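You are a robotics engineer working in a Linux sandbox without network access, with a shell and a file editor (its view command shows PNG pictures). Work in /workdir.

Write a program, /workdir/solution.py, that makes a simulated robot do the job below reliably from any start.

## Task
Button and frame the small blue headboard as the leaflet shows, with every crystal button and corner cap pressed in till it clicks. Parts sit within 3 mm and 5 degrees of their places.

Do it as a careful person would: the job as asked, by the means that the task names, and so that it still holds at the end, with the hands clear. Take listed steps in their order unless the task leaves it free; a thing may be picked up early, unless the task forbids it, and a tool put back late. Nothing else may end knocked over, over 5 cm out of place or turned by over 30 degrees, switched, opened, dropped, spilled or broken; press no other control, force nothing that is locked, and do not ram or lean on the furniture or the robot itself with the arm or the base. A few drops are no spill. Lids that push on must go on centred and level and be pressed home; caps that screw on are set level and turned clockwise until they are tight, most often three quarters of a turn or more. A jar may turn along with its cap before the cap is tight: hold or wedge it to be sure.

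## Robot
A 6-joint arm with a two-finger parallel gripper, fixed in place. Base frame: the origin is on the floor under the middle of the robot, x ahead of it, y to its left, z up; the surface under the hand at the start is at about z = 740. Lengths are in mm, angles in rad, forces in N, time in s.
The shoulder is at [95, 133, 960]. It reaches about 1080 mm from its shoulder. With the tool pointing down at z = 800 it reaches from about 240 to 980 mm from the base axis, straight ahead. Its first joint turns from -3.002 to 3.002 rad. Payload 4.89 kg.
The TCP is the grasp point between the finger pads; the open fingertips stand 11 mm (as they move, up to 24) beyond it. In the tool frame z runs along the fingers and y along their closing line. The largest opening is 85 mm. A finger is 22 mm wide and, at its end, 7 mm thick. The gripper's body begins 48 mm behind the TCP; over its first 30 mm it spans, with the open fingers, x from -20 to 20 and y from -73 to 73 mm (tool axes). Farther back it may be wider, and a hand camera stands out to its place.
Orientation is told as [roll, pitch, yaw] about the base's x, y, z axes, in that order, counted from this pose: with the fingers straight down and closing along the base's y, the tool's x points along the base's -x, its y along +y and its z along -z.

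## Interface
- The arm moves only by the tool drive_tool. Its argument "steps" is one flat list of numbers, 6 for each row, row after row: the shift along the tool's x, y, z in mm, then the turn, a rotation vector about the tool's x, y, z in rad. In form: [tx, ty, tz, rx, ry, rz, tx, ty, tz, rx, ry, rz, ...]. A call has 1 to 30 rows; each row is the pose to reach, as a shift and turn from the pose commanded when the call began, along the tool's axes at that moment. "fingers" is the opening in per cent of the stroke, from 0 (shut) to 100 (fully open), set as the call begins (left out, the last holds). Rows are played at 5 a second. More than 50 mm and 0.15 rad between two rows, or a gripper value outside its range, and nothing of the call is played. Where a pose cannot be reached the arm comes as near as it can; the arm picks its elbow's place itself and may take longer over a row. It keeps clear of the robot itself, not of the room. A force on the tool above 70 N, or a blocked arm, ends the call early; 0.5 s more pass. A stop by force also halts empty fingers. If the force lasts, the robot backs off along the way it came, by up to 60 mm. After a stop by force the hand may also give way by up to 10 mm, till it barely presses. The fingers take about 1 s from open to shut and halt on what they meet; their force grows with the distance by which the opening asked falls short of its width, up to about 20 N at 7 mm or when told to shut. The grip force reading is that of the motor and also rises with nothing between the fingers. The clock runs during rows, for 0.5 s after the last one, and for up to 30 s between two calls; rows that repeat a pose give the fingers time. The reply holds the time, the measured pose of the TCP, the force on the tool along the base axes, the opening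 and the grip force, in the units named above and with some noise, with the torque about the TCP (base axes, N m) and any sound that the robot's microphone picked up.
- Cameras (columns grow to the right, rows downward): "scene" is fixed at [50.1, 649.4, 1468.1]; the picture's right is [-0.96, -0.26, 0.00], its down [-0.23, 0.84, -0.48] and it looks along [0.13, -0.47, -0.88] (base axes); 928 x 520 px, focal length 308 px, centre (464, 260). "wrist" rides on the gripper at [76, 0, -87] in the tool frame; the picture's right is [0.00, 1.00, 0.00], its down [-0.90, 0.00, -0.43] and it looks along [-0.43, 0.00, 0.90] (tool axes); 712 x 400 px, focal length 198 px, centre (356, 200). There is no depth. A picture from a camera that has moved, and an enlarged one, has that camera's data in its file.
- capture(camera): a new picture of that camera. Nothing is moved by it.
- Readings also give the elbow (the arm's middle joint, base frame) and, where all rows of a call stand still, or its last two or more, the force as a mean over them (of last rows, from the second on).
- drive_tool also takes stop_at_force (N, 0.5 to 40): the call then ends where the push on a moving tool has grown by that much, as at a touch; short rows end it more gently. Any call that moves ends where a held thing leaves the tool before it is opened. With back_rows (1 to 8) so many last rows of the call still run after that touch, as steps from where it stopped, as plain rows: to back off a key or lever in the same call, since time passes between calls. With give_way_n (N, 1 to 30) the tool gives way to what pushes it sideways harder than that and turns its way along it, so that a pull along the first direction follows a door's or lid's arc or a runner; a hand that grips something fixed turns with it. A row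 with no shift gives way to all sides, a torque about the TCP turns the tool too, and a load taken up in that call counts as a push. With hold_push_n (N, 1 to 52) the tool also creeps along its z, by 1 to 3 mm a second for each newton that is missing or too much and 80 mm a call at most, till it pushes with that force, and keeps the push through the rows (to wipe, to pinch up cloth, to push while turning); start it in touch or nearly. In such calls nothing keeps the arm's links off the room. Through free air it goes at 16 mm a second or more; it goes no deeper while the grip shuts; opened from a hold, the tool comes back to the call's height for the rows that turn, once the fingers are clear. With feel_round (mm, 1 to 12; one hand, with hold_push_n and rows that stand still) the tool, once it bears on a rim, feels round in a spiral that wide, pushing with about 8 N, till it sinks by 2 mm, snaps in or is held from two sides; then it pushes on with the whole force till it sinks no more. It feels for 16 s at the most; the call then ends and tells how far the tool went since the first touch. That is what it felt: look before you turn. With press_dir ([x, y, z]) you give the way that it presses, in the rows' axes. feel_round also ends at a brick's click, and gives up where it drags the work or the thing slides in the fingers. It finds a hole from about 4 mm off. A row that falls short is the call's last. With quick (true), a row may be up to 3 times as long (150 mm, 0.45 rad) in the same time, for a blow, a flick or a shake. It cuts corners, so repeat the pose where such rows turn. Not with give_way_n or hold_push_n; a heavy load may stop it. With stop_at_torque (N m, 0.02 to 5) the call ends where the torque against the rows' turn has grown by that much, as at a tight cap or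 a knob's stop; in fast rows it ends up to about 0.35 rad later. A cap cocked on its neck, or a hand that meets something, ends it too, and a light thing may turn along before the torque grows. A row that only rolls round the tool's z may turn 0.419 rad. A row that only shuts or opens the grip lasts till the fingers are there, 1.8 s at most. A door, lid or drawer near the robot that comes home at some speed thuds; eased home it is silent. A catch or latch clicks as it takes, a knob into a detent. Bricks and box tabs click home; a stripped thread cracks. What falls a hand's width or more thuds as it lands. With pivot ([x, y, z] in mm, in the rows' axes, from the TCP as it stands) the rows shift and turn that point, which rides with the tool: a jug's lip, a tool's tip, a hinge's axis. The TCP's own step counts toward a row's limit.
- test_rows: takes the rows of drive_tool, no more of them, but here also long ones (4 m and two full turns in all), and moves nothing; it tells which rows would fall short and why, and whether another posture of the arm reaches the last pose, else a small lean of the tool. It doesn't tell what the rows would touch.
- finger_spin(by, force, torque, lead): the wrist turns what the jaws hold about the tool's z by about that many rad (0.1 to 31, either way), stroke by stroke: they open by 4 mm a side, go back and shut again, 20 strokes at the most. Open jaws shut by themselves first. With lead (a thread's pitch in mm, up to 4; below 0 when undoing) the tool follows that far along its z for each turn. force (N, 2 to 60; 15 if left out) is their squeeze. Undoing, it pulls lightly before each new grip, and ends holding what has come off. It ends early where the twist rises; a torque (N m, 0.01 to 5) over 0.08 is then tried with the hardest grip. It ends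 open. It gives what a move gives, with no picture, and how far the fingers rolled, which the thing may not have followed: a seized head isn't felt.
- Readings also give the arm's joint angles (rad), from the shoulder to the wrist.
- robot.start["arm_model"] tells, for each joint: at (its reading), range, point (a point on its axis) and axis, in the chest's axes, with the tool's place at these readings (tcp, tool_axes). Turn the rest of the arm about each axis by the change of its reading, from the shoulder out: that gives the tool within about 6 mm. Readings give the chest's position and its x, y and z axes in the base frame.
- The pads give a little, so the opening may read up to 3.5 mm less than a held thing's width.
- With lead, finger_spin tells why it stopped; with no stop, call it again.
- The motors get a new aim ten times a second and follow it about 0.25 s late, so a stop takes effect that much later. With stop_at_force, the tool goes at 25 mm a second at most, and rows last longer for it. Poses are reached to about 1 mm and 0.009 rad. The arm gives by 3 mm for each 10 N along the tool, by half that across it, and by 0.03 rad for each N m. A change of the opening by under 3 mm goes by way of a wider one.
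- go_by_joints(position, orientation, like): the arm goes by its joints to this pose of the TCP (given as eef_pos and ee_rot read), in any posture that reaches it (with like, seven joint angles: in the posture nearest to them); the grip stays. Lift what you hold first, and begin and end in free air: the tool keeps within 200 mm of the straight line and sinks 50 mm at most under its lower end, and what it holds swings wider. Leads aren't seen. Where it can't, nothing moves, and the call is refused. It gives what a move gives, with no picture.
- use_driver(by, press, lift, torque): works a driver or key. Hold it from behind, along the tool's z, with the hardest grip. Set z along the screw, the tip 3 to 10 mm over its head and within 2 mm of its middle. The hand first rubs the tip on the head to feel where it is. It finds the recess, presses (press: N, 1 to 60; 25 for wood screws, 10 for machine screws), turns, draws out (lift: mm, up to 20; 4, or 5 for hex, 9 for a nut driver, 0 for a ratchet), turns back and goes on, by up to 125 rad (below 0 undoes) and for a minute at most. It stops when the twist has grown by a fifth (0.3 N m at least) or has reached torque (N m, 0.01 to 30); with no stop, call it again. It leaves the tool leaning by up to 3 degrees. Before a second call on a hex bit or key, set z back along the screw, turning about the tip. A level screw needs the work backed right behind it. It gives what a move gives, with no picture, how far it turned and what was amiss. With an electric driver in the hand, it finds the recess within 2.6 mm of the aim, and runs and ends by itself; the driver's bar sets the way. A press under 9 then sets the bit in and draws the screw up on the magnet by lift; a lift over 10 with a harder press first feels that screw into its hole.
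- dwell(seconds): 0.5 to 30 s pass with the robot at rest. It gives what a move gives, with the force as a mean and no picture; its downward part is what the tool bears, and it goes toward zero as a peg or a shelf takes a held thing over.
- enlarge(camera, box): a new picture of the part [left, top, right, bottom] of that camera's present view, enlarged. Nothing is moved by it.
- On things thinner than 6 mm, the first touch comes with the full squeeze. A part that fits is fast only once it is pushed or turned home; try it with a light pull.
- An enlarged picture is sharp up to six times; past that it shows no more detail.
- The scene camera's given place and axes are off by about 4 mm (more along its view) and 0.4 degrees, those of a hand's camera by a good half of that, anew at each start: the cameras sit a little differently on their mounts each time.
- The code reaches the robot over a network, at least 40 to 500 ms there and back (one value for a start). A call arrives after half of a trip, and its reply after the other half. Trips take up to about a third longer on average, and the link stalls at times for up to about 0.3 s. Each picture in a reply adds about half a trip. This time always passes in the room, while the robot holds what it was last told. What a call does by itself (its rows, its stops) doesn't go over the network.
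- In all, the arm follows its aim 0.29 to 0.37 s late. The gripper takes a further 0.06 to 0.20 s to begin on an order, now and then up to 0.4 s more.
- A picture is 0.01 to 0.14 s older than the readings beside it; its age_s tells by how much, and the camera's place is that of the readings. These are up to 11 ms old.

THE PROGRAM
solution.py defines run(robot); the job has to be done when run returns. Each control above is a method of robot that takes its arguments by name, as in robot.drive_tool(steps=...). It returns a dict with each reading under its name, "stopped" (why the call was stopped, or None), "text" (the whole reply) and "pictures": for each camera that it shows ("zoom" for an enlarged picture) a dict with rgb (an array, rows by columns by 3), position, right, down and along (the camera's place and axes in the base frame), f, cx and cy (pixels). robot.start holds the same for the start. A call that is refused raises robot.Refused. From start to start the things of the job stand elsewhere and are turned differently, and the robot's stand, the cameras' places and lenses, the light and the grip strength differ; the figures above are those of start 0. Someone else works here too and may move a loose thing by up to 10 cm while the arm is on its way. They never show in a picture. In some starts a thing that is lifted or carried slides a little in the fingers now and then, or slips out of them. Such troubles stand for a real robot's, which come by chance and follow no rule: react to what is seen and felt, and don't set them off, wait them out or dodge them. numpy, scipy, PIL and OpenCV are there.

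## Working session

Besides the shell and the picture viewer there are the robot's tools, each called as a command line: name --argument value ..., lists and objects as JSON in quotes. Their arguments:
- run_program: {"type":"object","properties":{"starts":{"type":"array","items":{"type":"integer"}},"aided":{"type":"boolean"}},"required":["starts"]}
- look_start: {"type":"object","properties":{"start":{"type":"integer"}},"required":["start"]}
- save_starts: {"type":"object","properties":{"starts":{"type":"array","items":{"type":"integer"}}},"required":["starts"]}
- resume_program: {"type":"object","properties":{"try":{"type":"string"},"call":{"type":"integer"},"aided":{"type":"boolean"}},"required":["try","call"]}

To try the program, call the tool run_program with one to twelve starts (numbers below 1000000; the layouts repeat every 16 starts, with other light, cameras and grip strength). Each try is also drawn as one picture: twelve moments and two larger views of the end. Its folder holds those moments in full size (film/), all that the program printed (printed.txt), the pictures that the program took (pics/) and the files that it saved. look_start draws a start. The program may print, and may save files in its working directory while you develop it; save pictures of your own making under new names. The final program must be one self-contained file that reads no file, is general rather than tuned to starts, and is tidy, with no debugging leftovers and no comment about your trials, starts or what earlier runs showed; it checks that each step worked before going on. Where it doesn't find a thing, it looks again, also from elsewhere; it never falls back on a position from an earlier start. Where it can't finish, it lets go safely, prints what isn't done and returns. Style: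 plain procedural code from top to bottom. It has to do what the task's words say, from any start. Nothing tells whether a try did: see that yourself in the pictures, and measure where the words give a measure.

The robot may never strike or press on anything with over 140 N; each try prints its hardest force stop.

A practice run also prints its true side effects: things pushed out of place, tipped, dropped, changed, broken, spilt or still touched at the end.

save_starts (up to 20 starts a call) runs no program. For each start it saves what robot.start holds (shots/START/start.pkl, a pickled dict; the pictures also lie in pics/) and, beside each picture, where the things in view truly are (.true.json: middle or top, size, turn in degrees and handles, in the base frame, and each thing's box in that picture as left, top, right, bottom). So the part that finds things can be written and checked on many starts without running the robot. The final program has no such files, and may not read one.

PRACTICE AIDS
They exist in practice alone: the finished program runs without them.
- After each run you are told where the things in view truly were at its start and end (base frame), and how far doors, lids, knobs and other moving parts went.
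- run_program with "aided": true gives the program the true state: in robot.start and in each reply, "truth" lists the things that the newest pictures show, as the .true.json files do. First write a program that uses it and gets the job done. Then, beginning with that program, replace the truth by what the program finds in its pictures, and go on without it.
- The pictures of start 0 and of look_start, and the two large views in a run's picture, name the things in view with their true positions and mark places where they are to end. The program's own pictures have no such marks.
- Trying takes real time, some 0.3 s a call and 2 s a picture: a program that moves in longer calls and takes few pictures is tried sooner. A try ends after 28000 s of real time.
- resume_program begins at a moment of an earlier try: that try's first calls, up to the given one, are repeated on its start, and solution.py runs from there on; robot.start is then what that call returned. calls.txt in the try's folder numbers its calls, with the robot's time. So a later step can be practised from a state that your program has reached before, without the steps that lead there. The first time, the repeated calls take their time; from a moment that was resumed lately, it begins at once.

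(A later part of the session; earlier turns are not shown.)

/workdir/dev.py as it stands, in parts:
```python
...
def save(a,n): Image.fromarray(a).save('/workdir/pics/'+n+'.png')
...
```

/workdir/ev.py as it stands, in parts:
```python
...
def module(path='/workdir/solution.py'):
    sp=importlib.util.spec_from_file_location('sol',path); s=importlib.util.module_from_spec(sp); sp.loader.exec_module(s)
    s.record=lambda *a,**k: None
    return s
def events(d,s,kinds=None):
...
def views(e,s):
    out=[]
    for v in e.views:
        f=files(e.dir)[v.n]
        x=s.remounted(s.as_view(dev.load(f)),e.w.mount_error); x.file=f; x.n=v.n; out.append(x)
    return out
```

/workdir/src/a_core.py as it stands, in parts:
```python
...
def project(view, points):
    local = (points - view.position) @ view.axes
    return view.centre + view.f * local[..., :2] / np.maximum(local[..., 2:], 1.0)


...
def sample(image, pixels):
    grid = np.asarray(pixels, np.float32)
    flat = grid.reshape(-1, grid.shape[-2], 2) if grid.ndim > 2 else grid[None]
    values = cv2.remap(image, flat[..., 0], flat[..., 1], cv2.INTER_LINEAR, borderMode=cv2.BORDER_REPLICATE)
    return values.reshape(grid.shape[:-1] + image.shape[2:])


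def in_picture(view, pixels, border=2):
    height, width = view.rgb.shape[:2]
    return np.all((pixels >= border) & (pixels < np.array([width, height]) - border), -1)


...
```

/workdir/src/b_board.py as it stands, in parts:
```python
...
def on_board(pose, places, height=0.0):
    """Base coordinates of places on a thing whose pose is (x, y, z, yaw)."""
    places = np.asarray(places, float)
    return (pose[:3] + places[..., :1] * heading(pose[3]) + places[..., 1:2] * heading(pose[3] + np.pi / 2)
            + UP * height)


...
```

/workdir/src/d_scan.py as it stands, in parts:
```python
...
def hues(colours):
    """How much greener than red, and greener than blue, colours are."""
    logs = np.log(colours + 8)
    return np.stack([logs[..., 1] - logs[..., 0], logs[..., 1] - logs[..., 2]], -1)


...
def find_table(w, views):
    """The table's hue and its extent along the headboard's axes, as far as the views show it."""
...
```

run_program --starts '[3,12,15,19,21]' --aided true

```text
start 3: the program ran to its end; ended at 1128 s after 690 calls; force stops 0; side effects: none; picture: runs/013_start3/film.png
truly, at the start (base frame, mm): long frame rail middle [910.0, 47.0, 752.0], turned 45.0 degrees; short frame rail middle [766.0, 82.0, 752.0], turned 42.0 degrees; long frame rail middle [1020.0, 31.0, 752.0], turned 40.0 degrees; short frame rail middle [886.0, 128.0, 752.0], turned -134.0 degrees; clear crystal button middle [341.0, 453.0, 754.0], turned -42.0 degrees; clear crystal button middle [477.0, 265.0, 754.0], turned 180.0 degrees; clear crystal button middle [264.0, 523.0, 754.0], turned 54.0 degrees; clear crystal button middle [433.0, 421.0, 754.0], turned -157.0 degrees; clear crystal button middle [531.0, 688.0, 754.0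], turned 153.0 degrees; clear crystal button middle [587.0, 590.0, 754.0], turned 15.0 degrees; amber crystal button middle [332.0, 732.0, 750.0], turned -175.0 degrees; amber crystal button middle [307.0, 675.0, 754.0], turned 98.0 degrees; amber crystal button middle [343.0, 517.0, 754.0], turned -139.0 degrees; amber crystal button middle [445.0, 738.0, 754.0], turned -153.0 degrees; corner cap middle [447.0, 383.0, 748.0], turned -171.0 degrees; corner cap middle [675.0, 510.0, 748.0], turned -53.0 degrees
truly, at the end (base frame, mm): long frame rail middle [738.0, 385.0, 764.0], turned 135.0 degrees; short frame rail middle [766.0, 82.0, 752.0], turned 42.0 degrees; long frame rail middle [997.0, 55.0, 754.0], turned 39.0 degrees; short frame rail middle [886.0, 128.0, 752.0], turned -134.0 degrees; clear crystal button middle [733.0, 234.0, 768.0], turned -68.0 degrees; clear crystal button middle [670.0, 219.0, 768.0], turned 163.0 degrees; clear crystal button middle [651.0, 393.0, 768.0], turned 26.0 degrees; clear crystal button middle [747.0, 297.0, 768.0], turned -173.0 degrees; clear crystal button middle [573.0, 315.0, 768.0], turned 119.0 degrees; clear crystal button middle [588.0, 378.0, 768.0], turned -2.0 degrees; amber crystal button middle [621.0, 267.0, 768.0], turned 142.0 degrees; amber crystal button middle [699.0, 345.0, 768.0], turned -171.0 degrees; amber crystal button middle [684.0, 282.0, 768.0], turned -171.0 degrees; amber crystal button middle [636.0, 330.0, 768.0], turned -173.0 degrees; corner cap middle [447.0, 383.0, 748.0], turned -171.0 degrees; corner cap middle [675.0, 510.0, 748.0], turned -53.0 degrees
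                                                                                                                                                                                                                                                                                                                                                                                                                                                                                                                                                                                                                                                                                                                                                                                                                                                                                                                                                                                                                                                                                                                                                                                                                                                                                                                                                                                                                                                                                                                                                                                                                                                                                                                                                                                                                                                                                                                                                                                                                                                                                                                                                                                                                                                                                                                                                                                                                                                                                                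                                                                                                end

start 12: the program ran to its end; ended at 1351 s after 751 calls; force stops 0; side effects: none; picture: runs/013_start12/film.png
truly, at the start (base frame, mm): long frame rail middle [941.0, 105.0, 752.0], turned 42.0 degrees; short frame rail middle [866.0, 180.0, 752.0], turned 45.0 degrees; long frame rail middle [1015.0, 43.0, 752.0], turned -143.0 degrees; short frame rail middle [890.0, 133.0, 752.0], turned 45.0 degrees; clear crystal button middle [544.0, 769.0, 754.0], turned -162.0 degrees; clear crystal button middle [750.0, 525.0, 754.0], turned -11.0 degrees; clear crystal button middle [301.0, 515.0, 754.0], turned -16.0 degrees; clear crystal button middle [363.0, 745.0, 754.0], turned -54.0 degrees; clear crystal button middle [294.0, 670.0, 754.0], turned 63.0 degrees; clear crystal button middle [691.0, 579.0, 754.0], turned 31.0 degrees; amber crystal button middle [317.0, 578.0, 754.0], turned -29.0 degrees; amber crystal button middle [409.0, 400.0, 754.0], turned 172.0 degrees; amber crystal button middle [612.0, 658.0, 754.0], turned -123.0 degrees; amber crystal button middle [467.0, 474.0, 754.0], turned -142.0 degrees; corner cap middle [345.0, 488.0, 748.0], turned 118.0 degrees; corner cap middle [243.0, 638.0, 748.0], turned -127.0 degrees
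truly, at the end (base frame, mm): long frame rail middle [616.0, 264.0, 764.0], turned 135.0 degrees; short frame rail middle [805.0, 231.0, 764.0], turned 45.0 degrees; long frame rail middle [774.0, 420.0, 764.0], turned 135.0 degrees; short frame rail middle [586.0, 453.0, 764.0], turned 45.0 degrees; clear crystal button middle [624.0, 414.0, 768.0], turned 168.0 degrees; clear crystal button middle [704.0, 255.0, 768.0], turned -34.0 degrees; clear crystal button middle [782.0, 332.0, 768.0], turned -42.0 degrees; clear crystal button middle [687.0, 429.0, 768.0], turned -86.0 degrees; clear crystal button middle [767.0, 269.0, 768.0], turned 16.0 degrees; clear crystal button middle [608.0, 351.0, 768.0], turned 41.0 degrees; amber crystal button middle [671.0, 366.0, 768.0], turned -62.0 degrees; amber crystal button middle [719.0, 317.0, 768.0], turned 155.0 degrees; amber crystal button middle [734.0, 380.0, 768.0], turned -139.0 degrees; amber crystal button middle [656.0, 303.0, 768.0], turned -158.0 degrees; corner cap middle [664.0, 530.0, 786.0], turned 104.0 degrees; corner cap middle [507.0, 374.0, 786.0], turned -156.0 degrees
                                                                                                                                                                                                                                                                                                                                                                                                                                                                                                                                                                                                                                                                                                                                                                                                                                                                                                                                                                                                                                                                                                                                                                                                                                                                                    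                                                                                                                                                                                                                                                                                                                                                                                                                                                                                                                                                                                                                                                                                                                                                                                                                                                                                                                                                                                                                                                                                                                                                                                                                                                                                                            end

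start 15: the program ran to its end; ended at 1082 s after 762 calls; force stops 0; side effects: none; picture: runs/013_start15/film.png
truly, at the start (base frame, mm): long frame rail middle [822.0, 165.0, 752.0], turned 60.0 degrees; short frame rail middle [981.0, 56.0, 752.0], turned -147.0 degrees; long frame rail middle [904.0, 119.0, 752.0], turned 45.0 degrees; short frame rail middle [523.0, 248.0, 752.0], turned -37.0 degrees; clear crystal button middle [354.0, 450.0, 754.0], turned 162.0 degrees; clear crystal button middle [429.0, 835.0, 754.0], turned -91.0 degrees; clear crystal button middle [512.0, 774.0, 754.0], turned 23.0 degrees; clear crystal button middle [223.0, 713.0, 754.0], turned -80.0 degrees; clear crystal button middle [465.0, 542.0, 754.0], turned 41.0 degrees; clear crystal button middle [410.0, 486.0, 754.0], turned 107.0 degrees; amber crystal button middle [212.0, 578.0, 754.0], turned 99.0 degrees; amber crystal button middle [309.0, 532.0, 754.0], turned -108.0 degrees; amber crystal button middle [379.0, 581.0, 754.0], turned -49.0 degrees; amber crystal button middle [276.0, 634.0, 754.0], turned 1.0 degrees; corner cap middle [245.0, 776.0, 748.0], turned -55.0 degrees; corner cap middle [537.0, 715.0, 748.0], turned 147.0 degrees
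truly, at the end (base frame, mm): long frame rail middle [546.0, 333.0, 764.0], turned 135.0 degrees; short frame rail middle [513.0, 522.0, 764.0], turned -135.0 degrees; long frame rail middle [702.0, 491.0, 764.0], turned 135.0 degrees; short frame rail middle [734.0, 302.0, 764.0], turned -135.0 degrees; clear crystal button middle [697.0, 340.0, 768.0], turned 129.0 degrees; clear crystal button middle [634.0, 325.0, 768.0], turned -138.0 degrees; clear crystal button middle [537.0, 421.0, 768.0], turned 10.0 degrees; clear crystal button middle [552.0, 484.0, 768.0], turned -111.0 degrees; clear crystal button middle [711.0, 403.0, 768.0], turned 28.0 degrees; clear crystal button middle [615.0, 499.0, 768.0], turned 93.0 degrees; amber crystal button middle [648.0, 388.0, 768.0], turned 54.0 degrees; amber crystal button middle [586.0, 373.0, 768.0], turned -135.0 degrees; amber crystal button middle [663.0, 451.0, 768.0], turned -83.0 degrees; amber crystal button middle [600.0, 436.0, 768.0], turned -29.0 degrees; corner cap middle [436.0, 444.0, 785.0], turned -70.0 degrees; corner cap middle [592.0, 601.0, 785.0], turned 146.0 degrees
                                                                                                                                                                                                                                                                                                                                                                                                                                                                                                                                                                                                                                                                                                                                                                                                                                                                                                                                                                                                                                                                                                                                                                                                                                                                                  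                                                                                                                                                                                                                                                                                                                                                                                                                                                                                                                                                                                                                                                                                                                                                                                                                                                                                                                                                                                                                                                                                                                                                                                                                                                                                                              end

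start 19: the program ran to its end; ended at 1151 s after 744 calls; force stops 0; side effects: none; picture: runs/013_start19/film.png
truly, at the start (base frame, mm): long frame rail middle [910.0, 47.0, 752.0], turned 45.0 degrees; short frame rail middle [766.0, 82.0, 752.0], turned 42.0 degrees; long frame rail middle [1020.0, 31.0, 752.0], turned 40.0 degrees; short frame rail middle [886.0, 128.0, 752.0], turned -134.0 degrees; clear crystal button middle [341.0, 453.0, 754.0], turned -42.0 degrees; clear crystal button middle [477.0, 265.0, 754.0], turned 180.0 degrees; clear crystal button middle [264.0, 523.0, 754.0], turned 54.0 degrees; clear crystal button middle [433.0, 421.0, 754.0], turned -157.0 degrees; clear crystal button middle [531.0, 688.0, 754.0], turned 153.0 degrees; clear crystal button middle [587.0, 590.0, 754.0], turned 15.0 degrees; amber crystal button middle [332.0, 732.0, 750.0], turned -175.0 degrees; amber crystal button middle [307.0, 675.0, 754.0], turned 98.0 degrees; amber crystal button middle [343.0, 517.0, 754.0], turned -139.0 degrees; amber crystal button middle [445.0, 738.0, 754.0], turned -153.0 degrees; corner cap middle [447.0, 383.0, 748.0], turned -171.0 degrees; corner cap middle [675.0, 510.0, 748.0], turned -53.0 degrees
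truly, at the end (base frame, mm): long frame rail middle [582.0, 228.0, 764.0], turned 135.0 degrees; short frame rail middle [770.0, 196.0, 764.0], turned 45.0 degrees; long frame rail middle [740.0, 385.0, 764.0], turned 135.0 degrees; short frame rail middle [551.0, 417.0, 764.0], turned -135.0 degrees; clear crystal button middle [747.0, 297.0, 768.0], turned -72.0 degrees; clear crystal button middle [588.0, 378.0, 768.0], turned -177.0 degrees; clear crystal button middle [732.0, 234.0, 768.0], turned 10.0 degrees; clear crystal button middle [651.0, 393.0, 768.0], turned -174.0 degrees; clear crystal button middle [574.0, 315.0, 768.0], turned 122.0 degrees; clear crystal button middle [670.0, 219.0, 768.0], turned -17.0 degrees; amber crystal button middle [684.0, 282.0, 768.0], turned 139.0 degrees; amber crystal button middle [622.0, 267.0, 768.0], turned 54.0 degrees; amber crystal button middle [636.0, 330.0, 768.0], turned -169.0 degrees; amber crystal button middle [699.0, 345.0, 768.0], turned 180.0 degrees; corner cap middle [629.0, 495.0, 786.0], turned 175.0 degrees; corner cap middle [849.0, 274.0, 785.0], turned -69.0 degrees
                                                                                                                                                                                                                                                                                                                                                                                                                                                                                                                                                                                                                                                                                                                                                                                                                                                                                                                                                                                                                                                                                                                                                                                                                                                                                  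                                                                                                                                                                                                                                                                                                                                                                                                                                                                                                                                                                                                                                                                                                                                                                                                                                                                                                                                                                                                                                                                                                                                                                                                                                                                                                              end

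start 21: the program ran to its end; ended at 1108 s after 692 calls; force stops 0; side effects: none; picture: runs/013_start21/film.png
truly, at the start (base frame, mm): long frame rail middle [881.0, -33.0, 752.0], turned 48.0 degrees; short frame rail middle [836.0, 92.0, 752.0], turned 52.0 degrees; long frame rail middle [1027.0, -24.0, 752.0], turned 36.0 degrees; short frame rail middle [847.0, 12.0, 752.0], turned 43.0 degrees; clear crystal button middle [177.0, 433.0, 750.0], turned -131.0 degrees; clear crystal button middle [391.0, 323.0, 754.0], turned 4.0 degrees; clear crystal button middle [430.0, 379.0, 754.0], turned -124.0 degrees; clear crystal button middle [219.0, 520.0, 754.0], turned 67.0 degrees; clear crystal button middle [494.0, 607.0, 754.0], turned -92.0 degrees; clear crystal button middle [371.0, 404.0, 754.0], turned 57.0 degrees; amber crystal button middle [303.0, 330.0, 754.0], turned -136.0 degrees; amber crystal button middle [614.0, 523.0, 754.0], turned -47.0 degrees; amber crystal button middle [297.0, 590.0, 754.0], turned -118.0 degrees; amber crystal button middle [292.0, 497.0, 754.0], turned -24.0 degrees; corner cap middle [251.0, 363.0, 748.0], turned 63.0 degrees; corner cap middle [748.0, 404.0, 748.0], turned 148.0 degrees
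truly, at the end (base frame, mm): long frame rail middle [581.0, 157.0, 764.0], turned 135.0 degrees; short frame rail middle [550.0, 345.0, 764.0], turned 45.0 degrees; long frame rail middle [738.0, 313.0, 764.0], turned 135.0 degrees; short frame rail middle [770.0, 124.0, 764.0], turned 45.0 degrees; clear crystal button middle [573.0, 244.0, 768.0], turned -146.0 degrees; clear crystal button middle [669.0, 148.0, 768.0], turned -24.0 degrees; clear crystal button middle [588.0, 307.0, 768.0], turned -136.0 degrees; clear crystal button middle [651.0, 322.0, 768.0], turned 17.0 degrees; clear crystal button middle [747.0, 226.0, 768.0], turned -122.0 degrees; clear crystal button middle [732.0, 163.0, 768.0], turned 27.0 degrees; amber crystal button middle [636.0, 259.0, 768.0], turned -154.0 degrees; amber crystal button middle [699.0, 274.0, 768.0], turned -63.0 degrees; amber crystal button middle [621.0, 196.0, 768.0], turned -163.0 degrees; amber crystal button middle [684.0, 211.0, 768.0], turned -68.0 degrees; corner cap middle [691.0, 46.0, 786.0], turned 3.0 degrees; corner cap middle [849.0, 203.0, 785.0], turned 148.0 degrees
                                                                                                                                                                                                                                                                                                                                                                                                                                                                                                                                                                                                                                                                                                                                                                                                                                                                                                                                                                                                                                                                                                                                                                                                                                                                                     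                                                                                                                                                                                                                                                                                                                                                                                                                                                                                                                                                                                                                                                                                                                                                                                                                                                                                                                                                                                                                                                                                                                                                                                                                                                                                                           end
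```

```bash
cd /workdir; python3 lg.py runs/013_start3 | cut -c1-200 | head -120
```

```text
===== runs/013_start3
SURVEY call 46 table [-590. -230.] [595. 365.] holder [-336. 42.] leaflet [-3. 215.]
 ambut [-510 15] t0 m0.81 WRONG(amber t0 [0.2 -0.6 -5.5]) g0.19 b0.00
 clbut [-608 180] t45 m0.34 FALSE g0.10 b0.00
JOB 2 amber button 202.3
 look 127 [-456. 157.] ambut [-455 157] t0 m0.75 e[0.5 -1.6 -0.5]
 grasp ('direct', 'lean 0 T 0 open 42 room 17.5')
 grip 29.8 
 hold 142 0.8 [-0. -0.6 -0.1] [0. 0. 0.] [-34 0] t0 m0.80 e[0.3 -1.5 0.3]
 sink 10.4 [0.4 1.1 3.6] [-1.8 1.5 0.2]
 sink 3.6 [0.3 1.1 3.5] [-4.2 1.6 6.8]
 insert (0, 0) height 4.5 stop 1.0 [-4.2 1.6 6.8] False False lean 0.0
JOB 4 clear button 306.2
 look 197 [-243. -78.] cap [-205 -95] t0 m1.04 e[0.7 -1.5 0.1] | clbut [-242 -77] t0 m0.69 e[0.4 -0.7 -0.5]
 grasp ('direct', 'lean 0 T 0 open 42 room 13.7')
 grip 29.5 
 hold 216 0.8 [-0. -0.9 0.3] [0. 0. 0.] [68 54] t0 m0.80 e[0.9 -0.8 -0.2]
 sink 9.4 [-0. -0.2 9.3] [-1. -0.6 -0.5]
 insert (0, 0) height 11.3 stop 2.0 [-1. -0.6 -0.5] True False lean 0.0
 hold 224 0.8 [0. -0.9 -0.1] [0. 0. 0.] [69 55] t0 m0.80 e[0.6 -0.7 -0.7]
 insert (0, 0) height 3.0 stop 2.0 [-0.6 0. 2.8] False False lean 0.0
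JOB 5 clear button 367.6
 look 243 [-434. -124.] clbut [-434 -124] t0 m0.61 e[0.1 -1.6 0. ]
 grasp ('direct', 'lean 0 T 0 open 42 room 18.0')
 grip 29.7 
 hold 262 0.79 [0. -0.6 2.2] [0. 0. 0.] [-67 55] t0 m0.79 e[0.2 -1.3 0.6]
 insert (0, 0) height 1.4 stop 0.0 [-0.3 1.7 -2.6] True True lean 0.0
 HEARD ['heard: pop']
JOB 7 clear button 465.6
 look 314 [-251. 151.] clbut [-250 150] t0 m0.72 e[0.2 -1.9 0. ]
 grasp ('direct', 'lean 0 T 0 open 42 room 12.5')
 grip 29.8 
 hold 330 0.81 [0. -1. 0.1] [0. 0. 0.] [-101 0] t0 m0.81 e[0.3 -1.2 0.6]
 sink 11.5 [-0.4 -0.4 10.9] [-0.5 0.1 0.2]
 insert (0, 0) height 11.9 stop 1.0 [-0.5 0.1 0.2] True False lean 0.0
 hold 339 0.78 [-0. -0.9 -0.3] [0. 0. 0.] [-102 -1] t0 m0.78 e[-0.5 -0.8 0.4]
 insert (0, 0) height 3.2 stop 2.0 [0.1 0.6 1.5] False False lean 0.0
JOB 10 long rail 627.6
 look 432 [450. 56.] lon [450 56] t0 m0.88 e[0.8 -1.1 -0.4]
 grasp ('direct', 'lean 15 T 15 open 40 room 11.1')
 grip 28.3 
 STOP 450 stopped in row 7: the held thing left the tool; the commanded pose is now the measured one
NOT ARRIVED [221.9 -286.4 32.4] stopped in row 7: the held thing left the tool; the commanded pose is now the measured one [-0.093, 1.093, 0.0, 0.621, 1.824, 1.391, -1.07
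SLIPPED long rail [964. 95. 874.] 0.0 stopped in row 7: the held thing left the tool; the commanded pose is now the measured one
SURVEY call 484 table [-590. -230.] [595. 365.] holder [-336. 42.] leaflet [-3. 215.]
 look 488 [361. -9.] lon [361 -9] t0 m0.92 e[1.4 -1.2 -0.4]
 grasp ('direct', 'lean 0 T 0 open 40 room 13.9')
 grip 27.9 
 insert (0, 0) height 4.0 stop 4.0 [0.3 1. 0.3] False False lean 0.0
 press 8 height -0.2 [-0.1 1.1 1. ] True False
JOB 11 long rail 774.7
SURVEY call 553 table [-590. -230.] [595. 365.] holder [-336. 42.] leaflet [-3. 215.]
 cap [6 -181] t0 m0.78 FALSE g0.31 b0.00
 cap [-192 -183] t0 m0.76 FALSE g0.27 b0.00
SURVEY call 587 table [-590. -230.] [595. 365.] holder [-336. 42.] leaflet [-3. 215.]
SURVEY call 621 table [-590. -230.] [595. 365.] holder [-336. 43.] leaflet [-3. 215.]
 clbut [-609 179] t22 m0.35 FALSE g0.10 b0.00
SURVEY call 655 table [-590. -230.] [595. 365.] holder [-336. 42.] leaflet [-3. 215.]
SURVEY call 689 table [-590. -230.] [595. 365.] holder [-336. 42.] leaflet [-3. 215.]
 cap [6 -182] t0 m0.76 FALSE g0.32 b0.00
 cap [-192 -183] t0 m0.73 FALSE g0.25 b0.00
 clbut [616 -247] t52 m0.31 FALSE g0.04 b0.00
Not finished: no long rail could be fitted; 11 of 18 parts are fitted.
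real 1519 cpu 612
end
```

View /workdir/runs/013_start3/film.png

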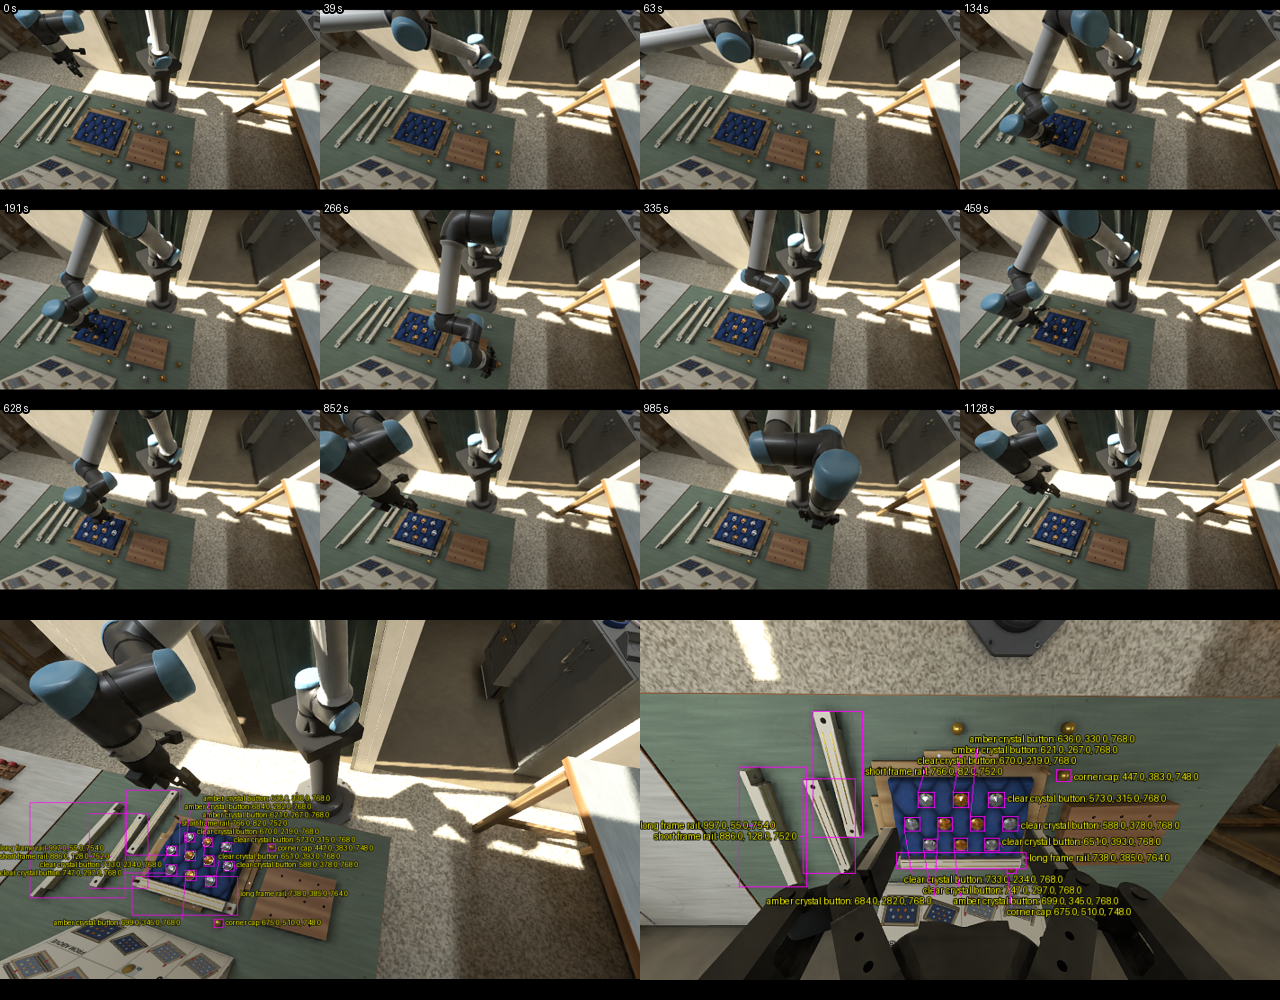

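```bash
cd /workdir && python3 lg.py runs/013_start12 runs/013_start15 runs/013_start19 runs/013_start21 | cut -c1-180 | head -150; grep -A14 'JOB 5 ' runs/013_start3/printed.txt
```

```text
===== runs/013_start12
SURVEY call 46 table [-595. -230.] [595. 395.] holder [-335. 44.] leaflet [19. 222.]
 clbut [-609 -168] t50 m0.33 FALSE g0.05 b0.00
JOB 7 clear button 544.4
 look 304 [-172. 164.] clbut [-172 164] t0 m0.65 e[-0.9 0.1 -0.5]
 grasp ('direct', 'lean 0 T 0 open 42 room 16.9')
 hover 0.02 [0.9 -0.5 0.5]
 look 314 [-410. 194.] clbut [-410 194] t0 m0.60 e[-0.4 0.2 -0.5] | ambut [-360 241] t67 m0.57 FALSE
 grasp ('direct', 'lean 4 T 4 open 42 room 16.0')
 grip 30.0 
 hold 330 0.73 [0. 0.3 0.3] [0. 0. 0.] [-104 1] t0 m0.73 e[-0.7 -0.2 -0.5]
 insert (0, 0) height 2.8 stop 2.0 [0.1 -0.1 1.9] False False lean 5.0
JOB 9 clear button 681.1
 look 381 [-172. 164.] 
 look 387 [-609. -168.] 
SURVEY call 421 table [-595. -230.] [595. 395.] holder [-335. 44.] leaflet [19. 222.]
 clbut [-68 -56] t51 m0.34 FALSE g0.12 b0.21
 clbut [349 163] t18 m0.30 FALSE g0.04 b0.00
 look 427 [-68. -56.] 
 look 433 [-244. 168.] clbut [-244 169] t50 m0.66 e[-0.8 0.1 -0.1]
 grasp ('direct', 'lean 15 T 35 open 42 room 3.9')
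 grip 29.5 
 hold? 0.39 0.91
 hold 449 0.91 [-0.3 0.1 2.7] [0. 0. 0.] [-67 -57] t0 m0.91 e[-0.9 0.5 0. ]
 insert (0, 0) height 1.4 stop 2.0 [1.2 0.2 0.6] False False lean 35.0
===== runs/013_start15
SURVEY call 46 table [-595. -230.] [595. 365.] holder [-335. 47.] leaflet [-32. 178.]
JOB 13 short rail 741.4
 look 531 [44. -188.] sho [43 -187] t0 m0.91 e[-0.5 -0.7 -0.1]
 grasp ('direct', 'lean 0 T 0 open 40 room 13.9')
 grip 27.8 
SLIPPED short rail [523. 247. 831.] 0.0 None
SURVEY call 582 table [-595. -230.] [595. 365.] holder [-335. 46.] leaflet [-32. 178.]
 cap [-180 38] t89 m0.62 FALSE g0.06 b0.00
 look 586 [40. -179.] sho [39 -179] t0 m0.90 e[-0.6 -1.1 -0.1]
 grasp ('direct', 'lean 0 T 0 open 40 room 9.7')
 grip 28.1 
 insert (0, 0) height 4.8 stop 4.0 [3.2 0.7 -0.4] False False lean 0.0
 press 8 height -0.4 [1. -0.2 0.5] True False
===== runs/013_start19
SURVEY call 46 table [-595. -230.] [595. 365.] holder [-336. 38.] leaflet [-5. 215.]
 ?but [-510 10] t147 m0.80 WRONG(amber t0 [2.4 -2.1 -0.6]) g0.24 b0.00
 clbut [-432 -129] t12 m0.67 WRONG(clear t0 [1.3 1.7 1.3]) g0.16 b0.00
 clbut [-610 180] t29 m0.35 FALSE g0.07 b0.00
JOB 13 short rail 810.1
SURVEY call 557 table [-595. -230.] [595. 365.] holder [-336. 37.] leaflet [-5. 215.]
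 cap [-180 36] t89 m0.66 FALSE g0.04 b0.00
 look 561 [234. -82.] sho [233 -83] t0 m0.94 e[0.4 0.8 -0.4]
 grasp ('direct', 'lean 0 T 0 open 40 room 13.9')
 grip 27.8 
 insert (0, 0) height 5.1 stop 4.0 [0.3 -0.2 0. ] False False lean 0.0
 press 8 height -0.2 [1. -0.7 -0.2] True False
===== runs/013_start21
SURVEY call 46 table [-595. -230.] [595. 365.] holder [-351. 45.] leaflet [-1. 218.]
 ?but [-604 -122] t127 m0.32 FALSE g0.08 b0.00
JOB 5 clear button 367.6
 look 243 [-434. -124.] clbut [-434 -124] t0 m0.61 e[ 0.1 -1.6  0. ]
  grasp ('direct', 'lean 0 T 0 open 42 room 18.0')
  hover 0.71 [-0.4  0.2 -0.2]
  down [ 0.1  0.4 -0.9] [ 0.5  0.7 -0.7] False
  grip 29.7 [-0.3 -0.4  0.3]
  hold 262 0.79 [ 0.  -0.6  2.2] [0. 0. 0.] [-67  55] t0 m0.79 e[ 0.2 -1.3  0.6]
  insert (0, 0) height 1.4 stop 0.0 [-0.3  1.7 -2.6] True True lean 0.0
   HEARD ['heard: pop']
  seated 0.82 [ 0.4 -1.5  1.3]
  press 14 height 0.4 [ 0.3 -0.4  1.1] True True
JOB 6 clear button 417.7
 look 279 [-331. -119.] clbut [-330 -119] t0 m0.68 e[ 1.1 -1.   0. ]
  grasp ('direct', 'lean 0 T 0 open 42 room 18.0')
  hover 0.64 [0.2 0.7 0.1]
```

```bash
cd /workdir && cat > q9.py <<'E'
import ev, dev, viz, numpy as np, sys, glob, cv2
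np.set_printoptions(precision=2,suppress=True)
s=ev.module(); ims=[]
for d,k in (('runs/013_start3',1),('runs/013_start19',0),('runs/012_start13',0),('runs/012_start9',0)):
    e=list(ev.events(d,s,['survey']))[k]; V=ev.views(e,s); w=e.w; s.find_table(w,V)
    grid=np.dstack(np.meshgrid(np.arange(-620.,620,2),np.arange(300.,-250,-2)))
    P=s.on_board(w.board,grid,-28+26)
    best=np.full(grid.shape[:2],1e9); rgb=np.zeros(grid.shape[:2]+(3,),np.float32)
    for v in V:
        px=s.project(v,P); dist=np.linalg.norm(P-v.position,axis=-1)+1e6*~s.in_picture(v,px)
        m=dist<np.minimum(best,1e5); best[m]=dist[m]; rgb[m]=s.sample(cv2.GaussianBlur(v.rgb,(0,0),1.5),px)[m]
    h=s.hues(rgb)-w.table_hue
    ims+=[rgb.astype(np.uint8), np.dstack([128-h[...,0]*500,128+0*h[...,0],128-h[...,1]*500]).clip(0,255).astype(np.uint8)]
dev.save(dev.grid(ims,2),'fa')
E
python3 q9.py
```

```text
(no output)
```

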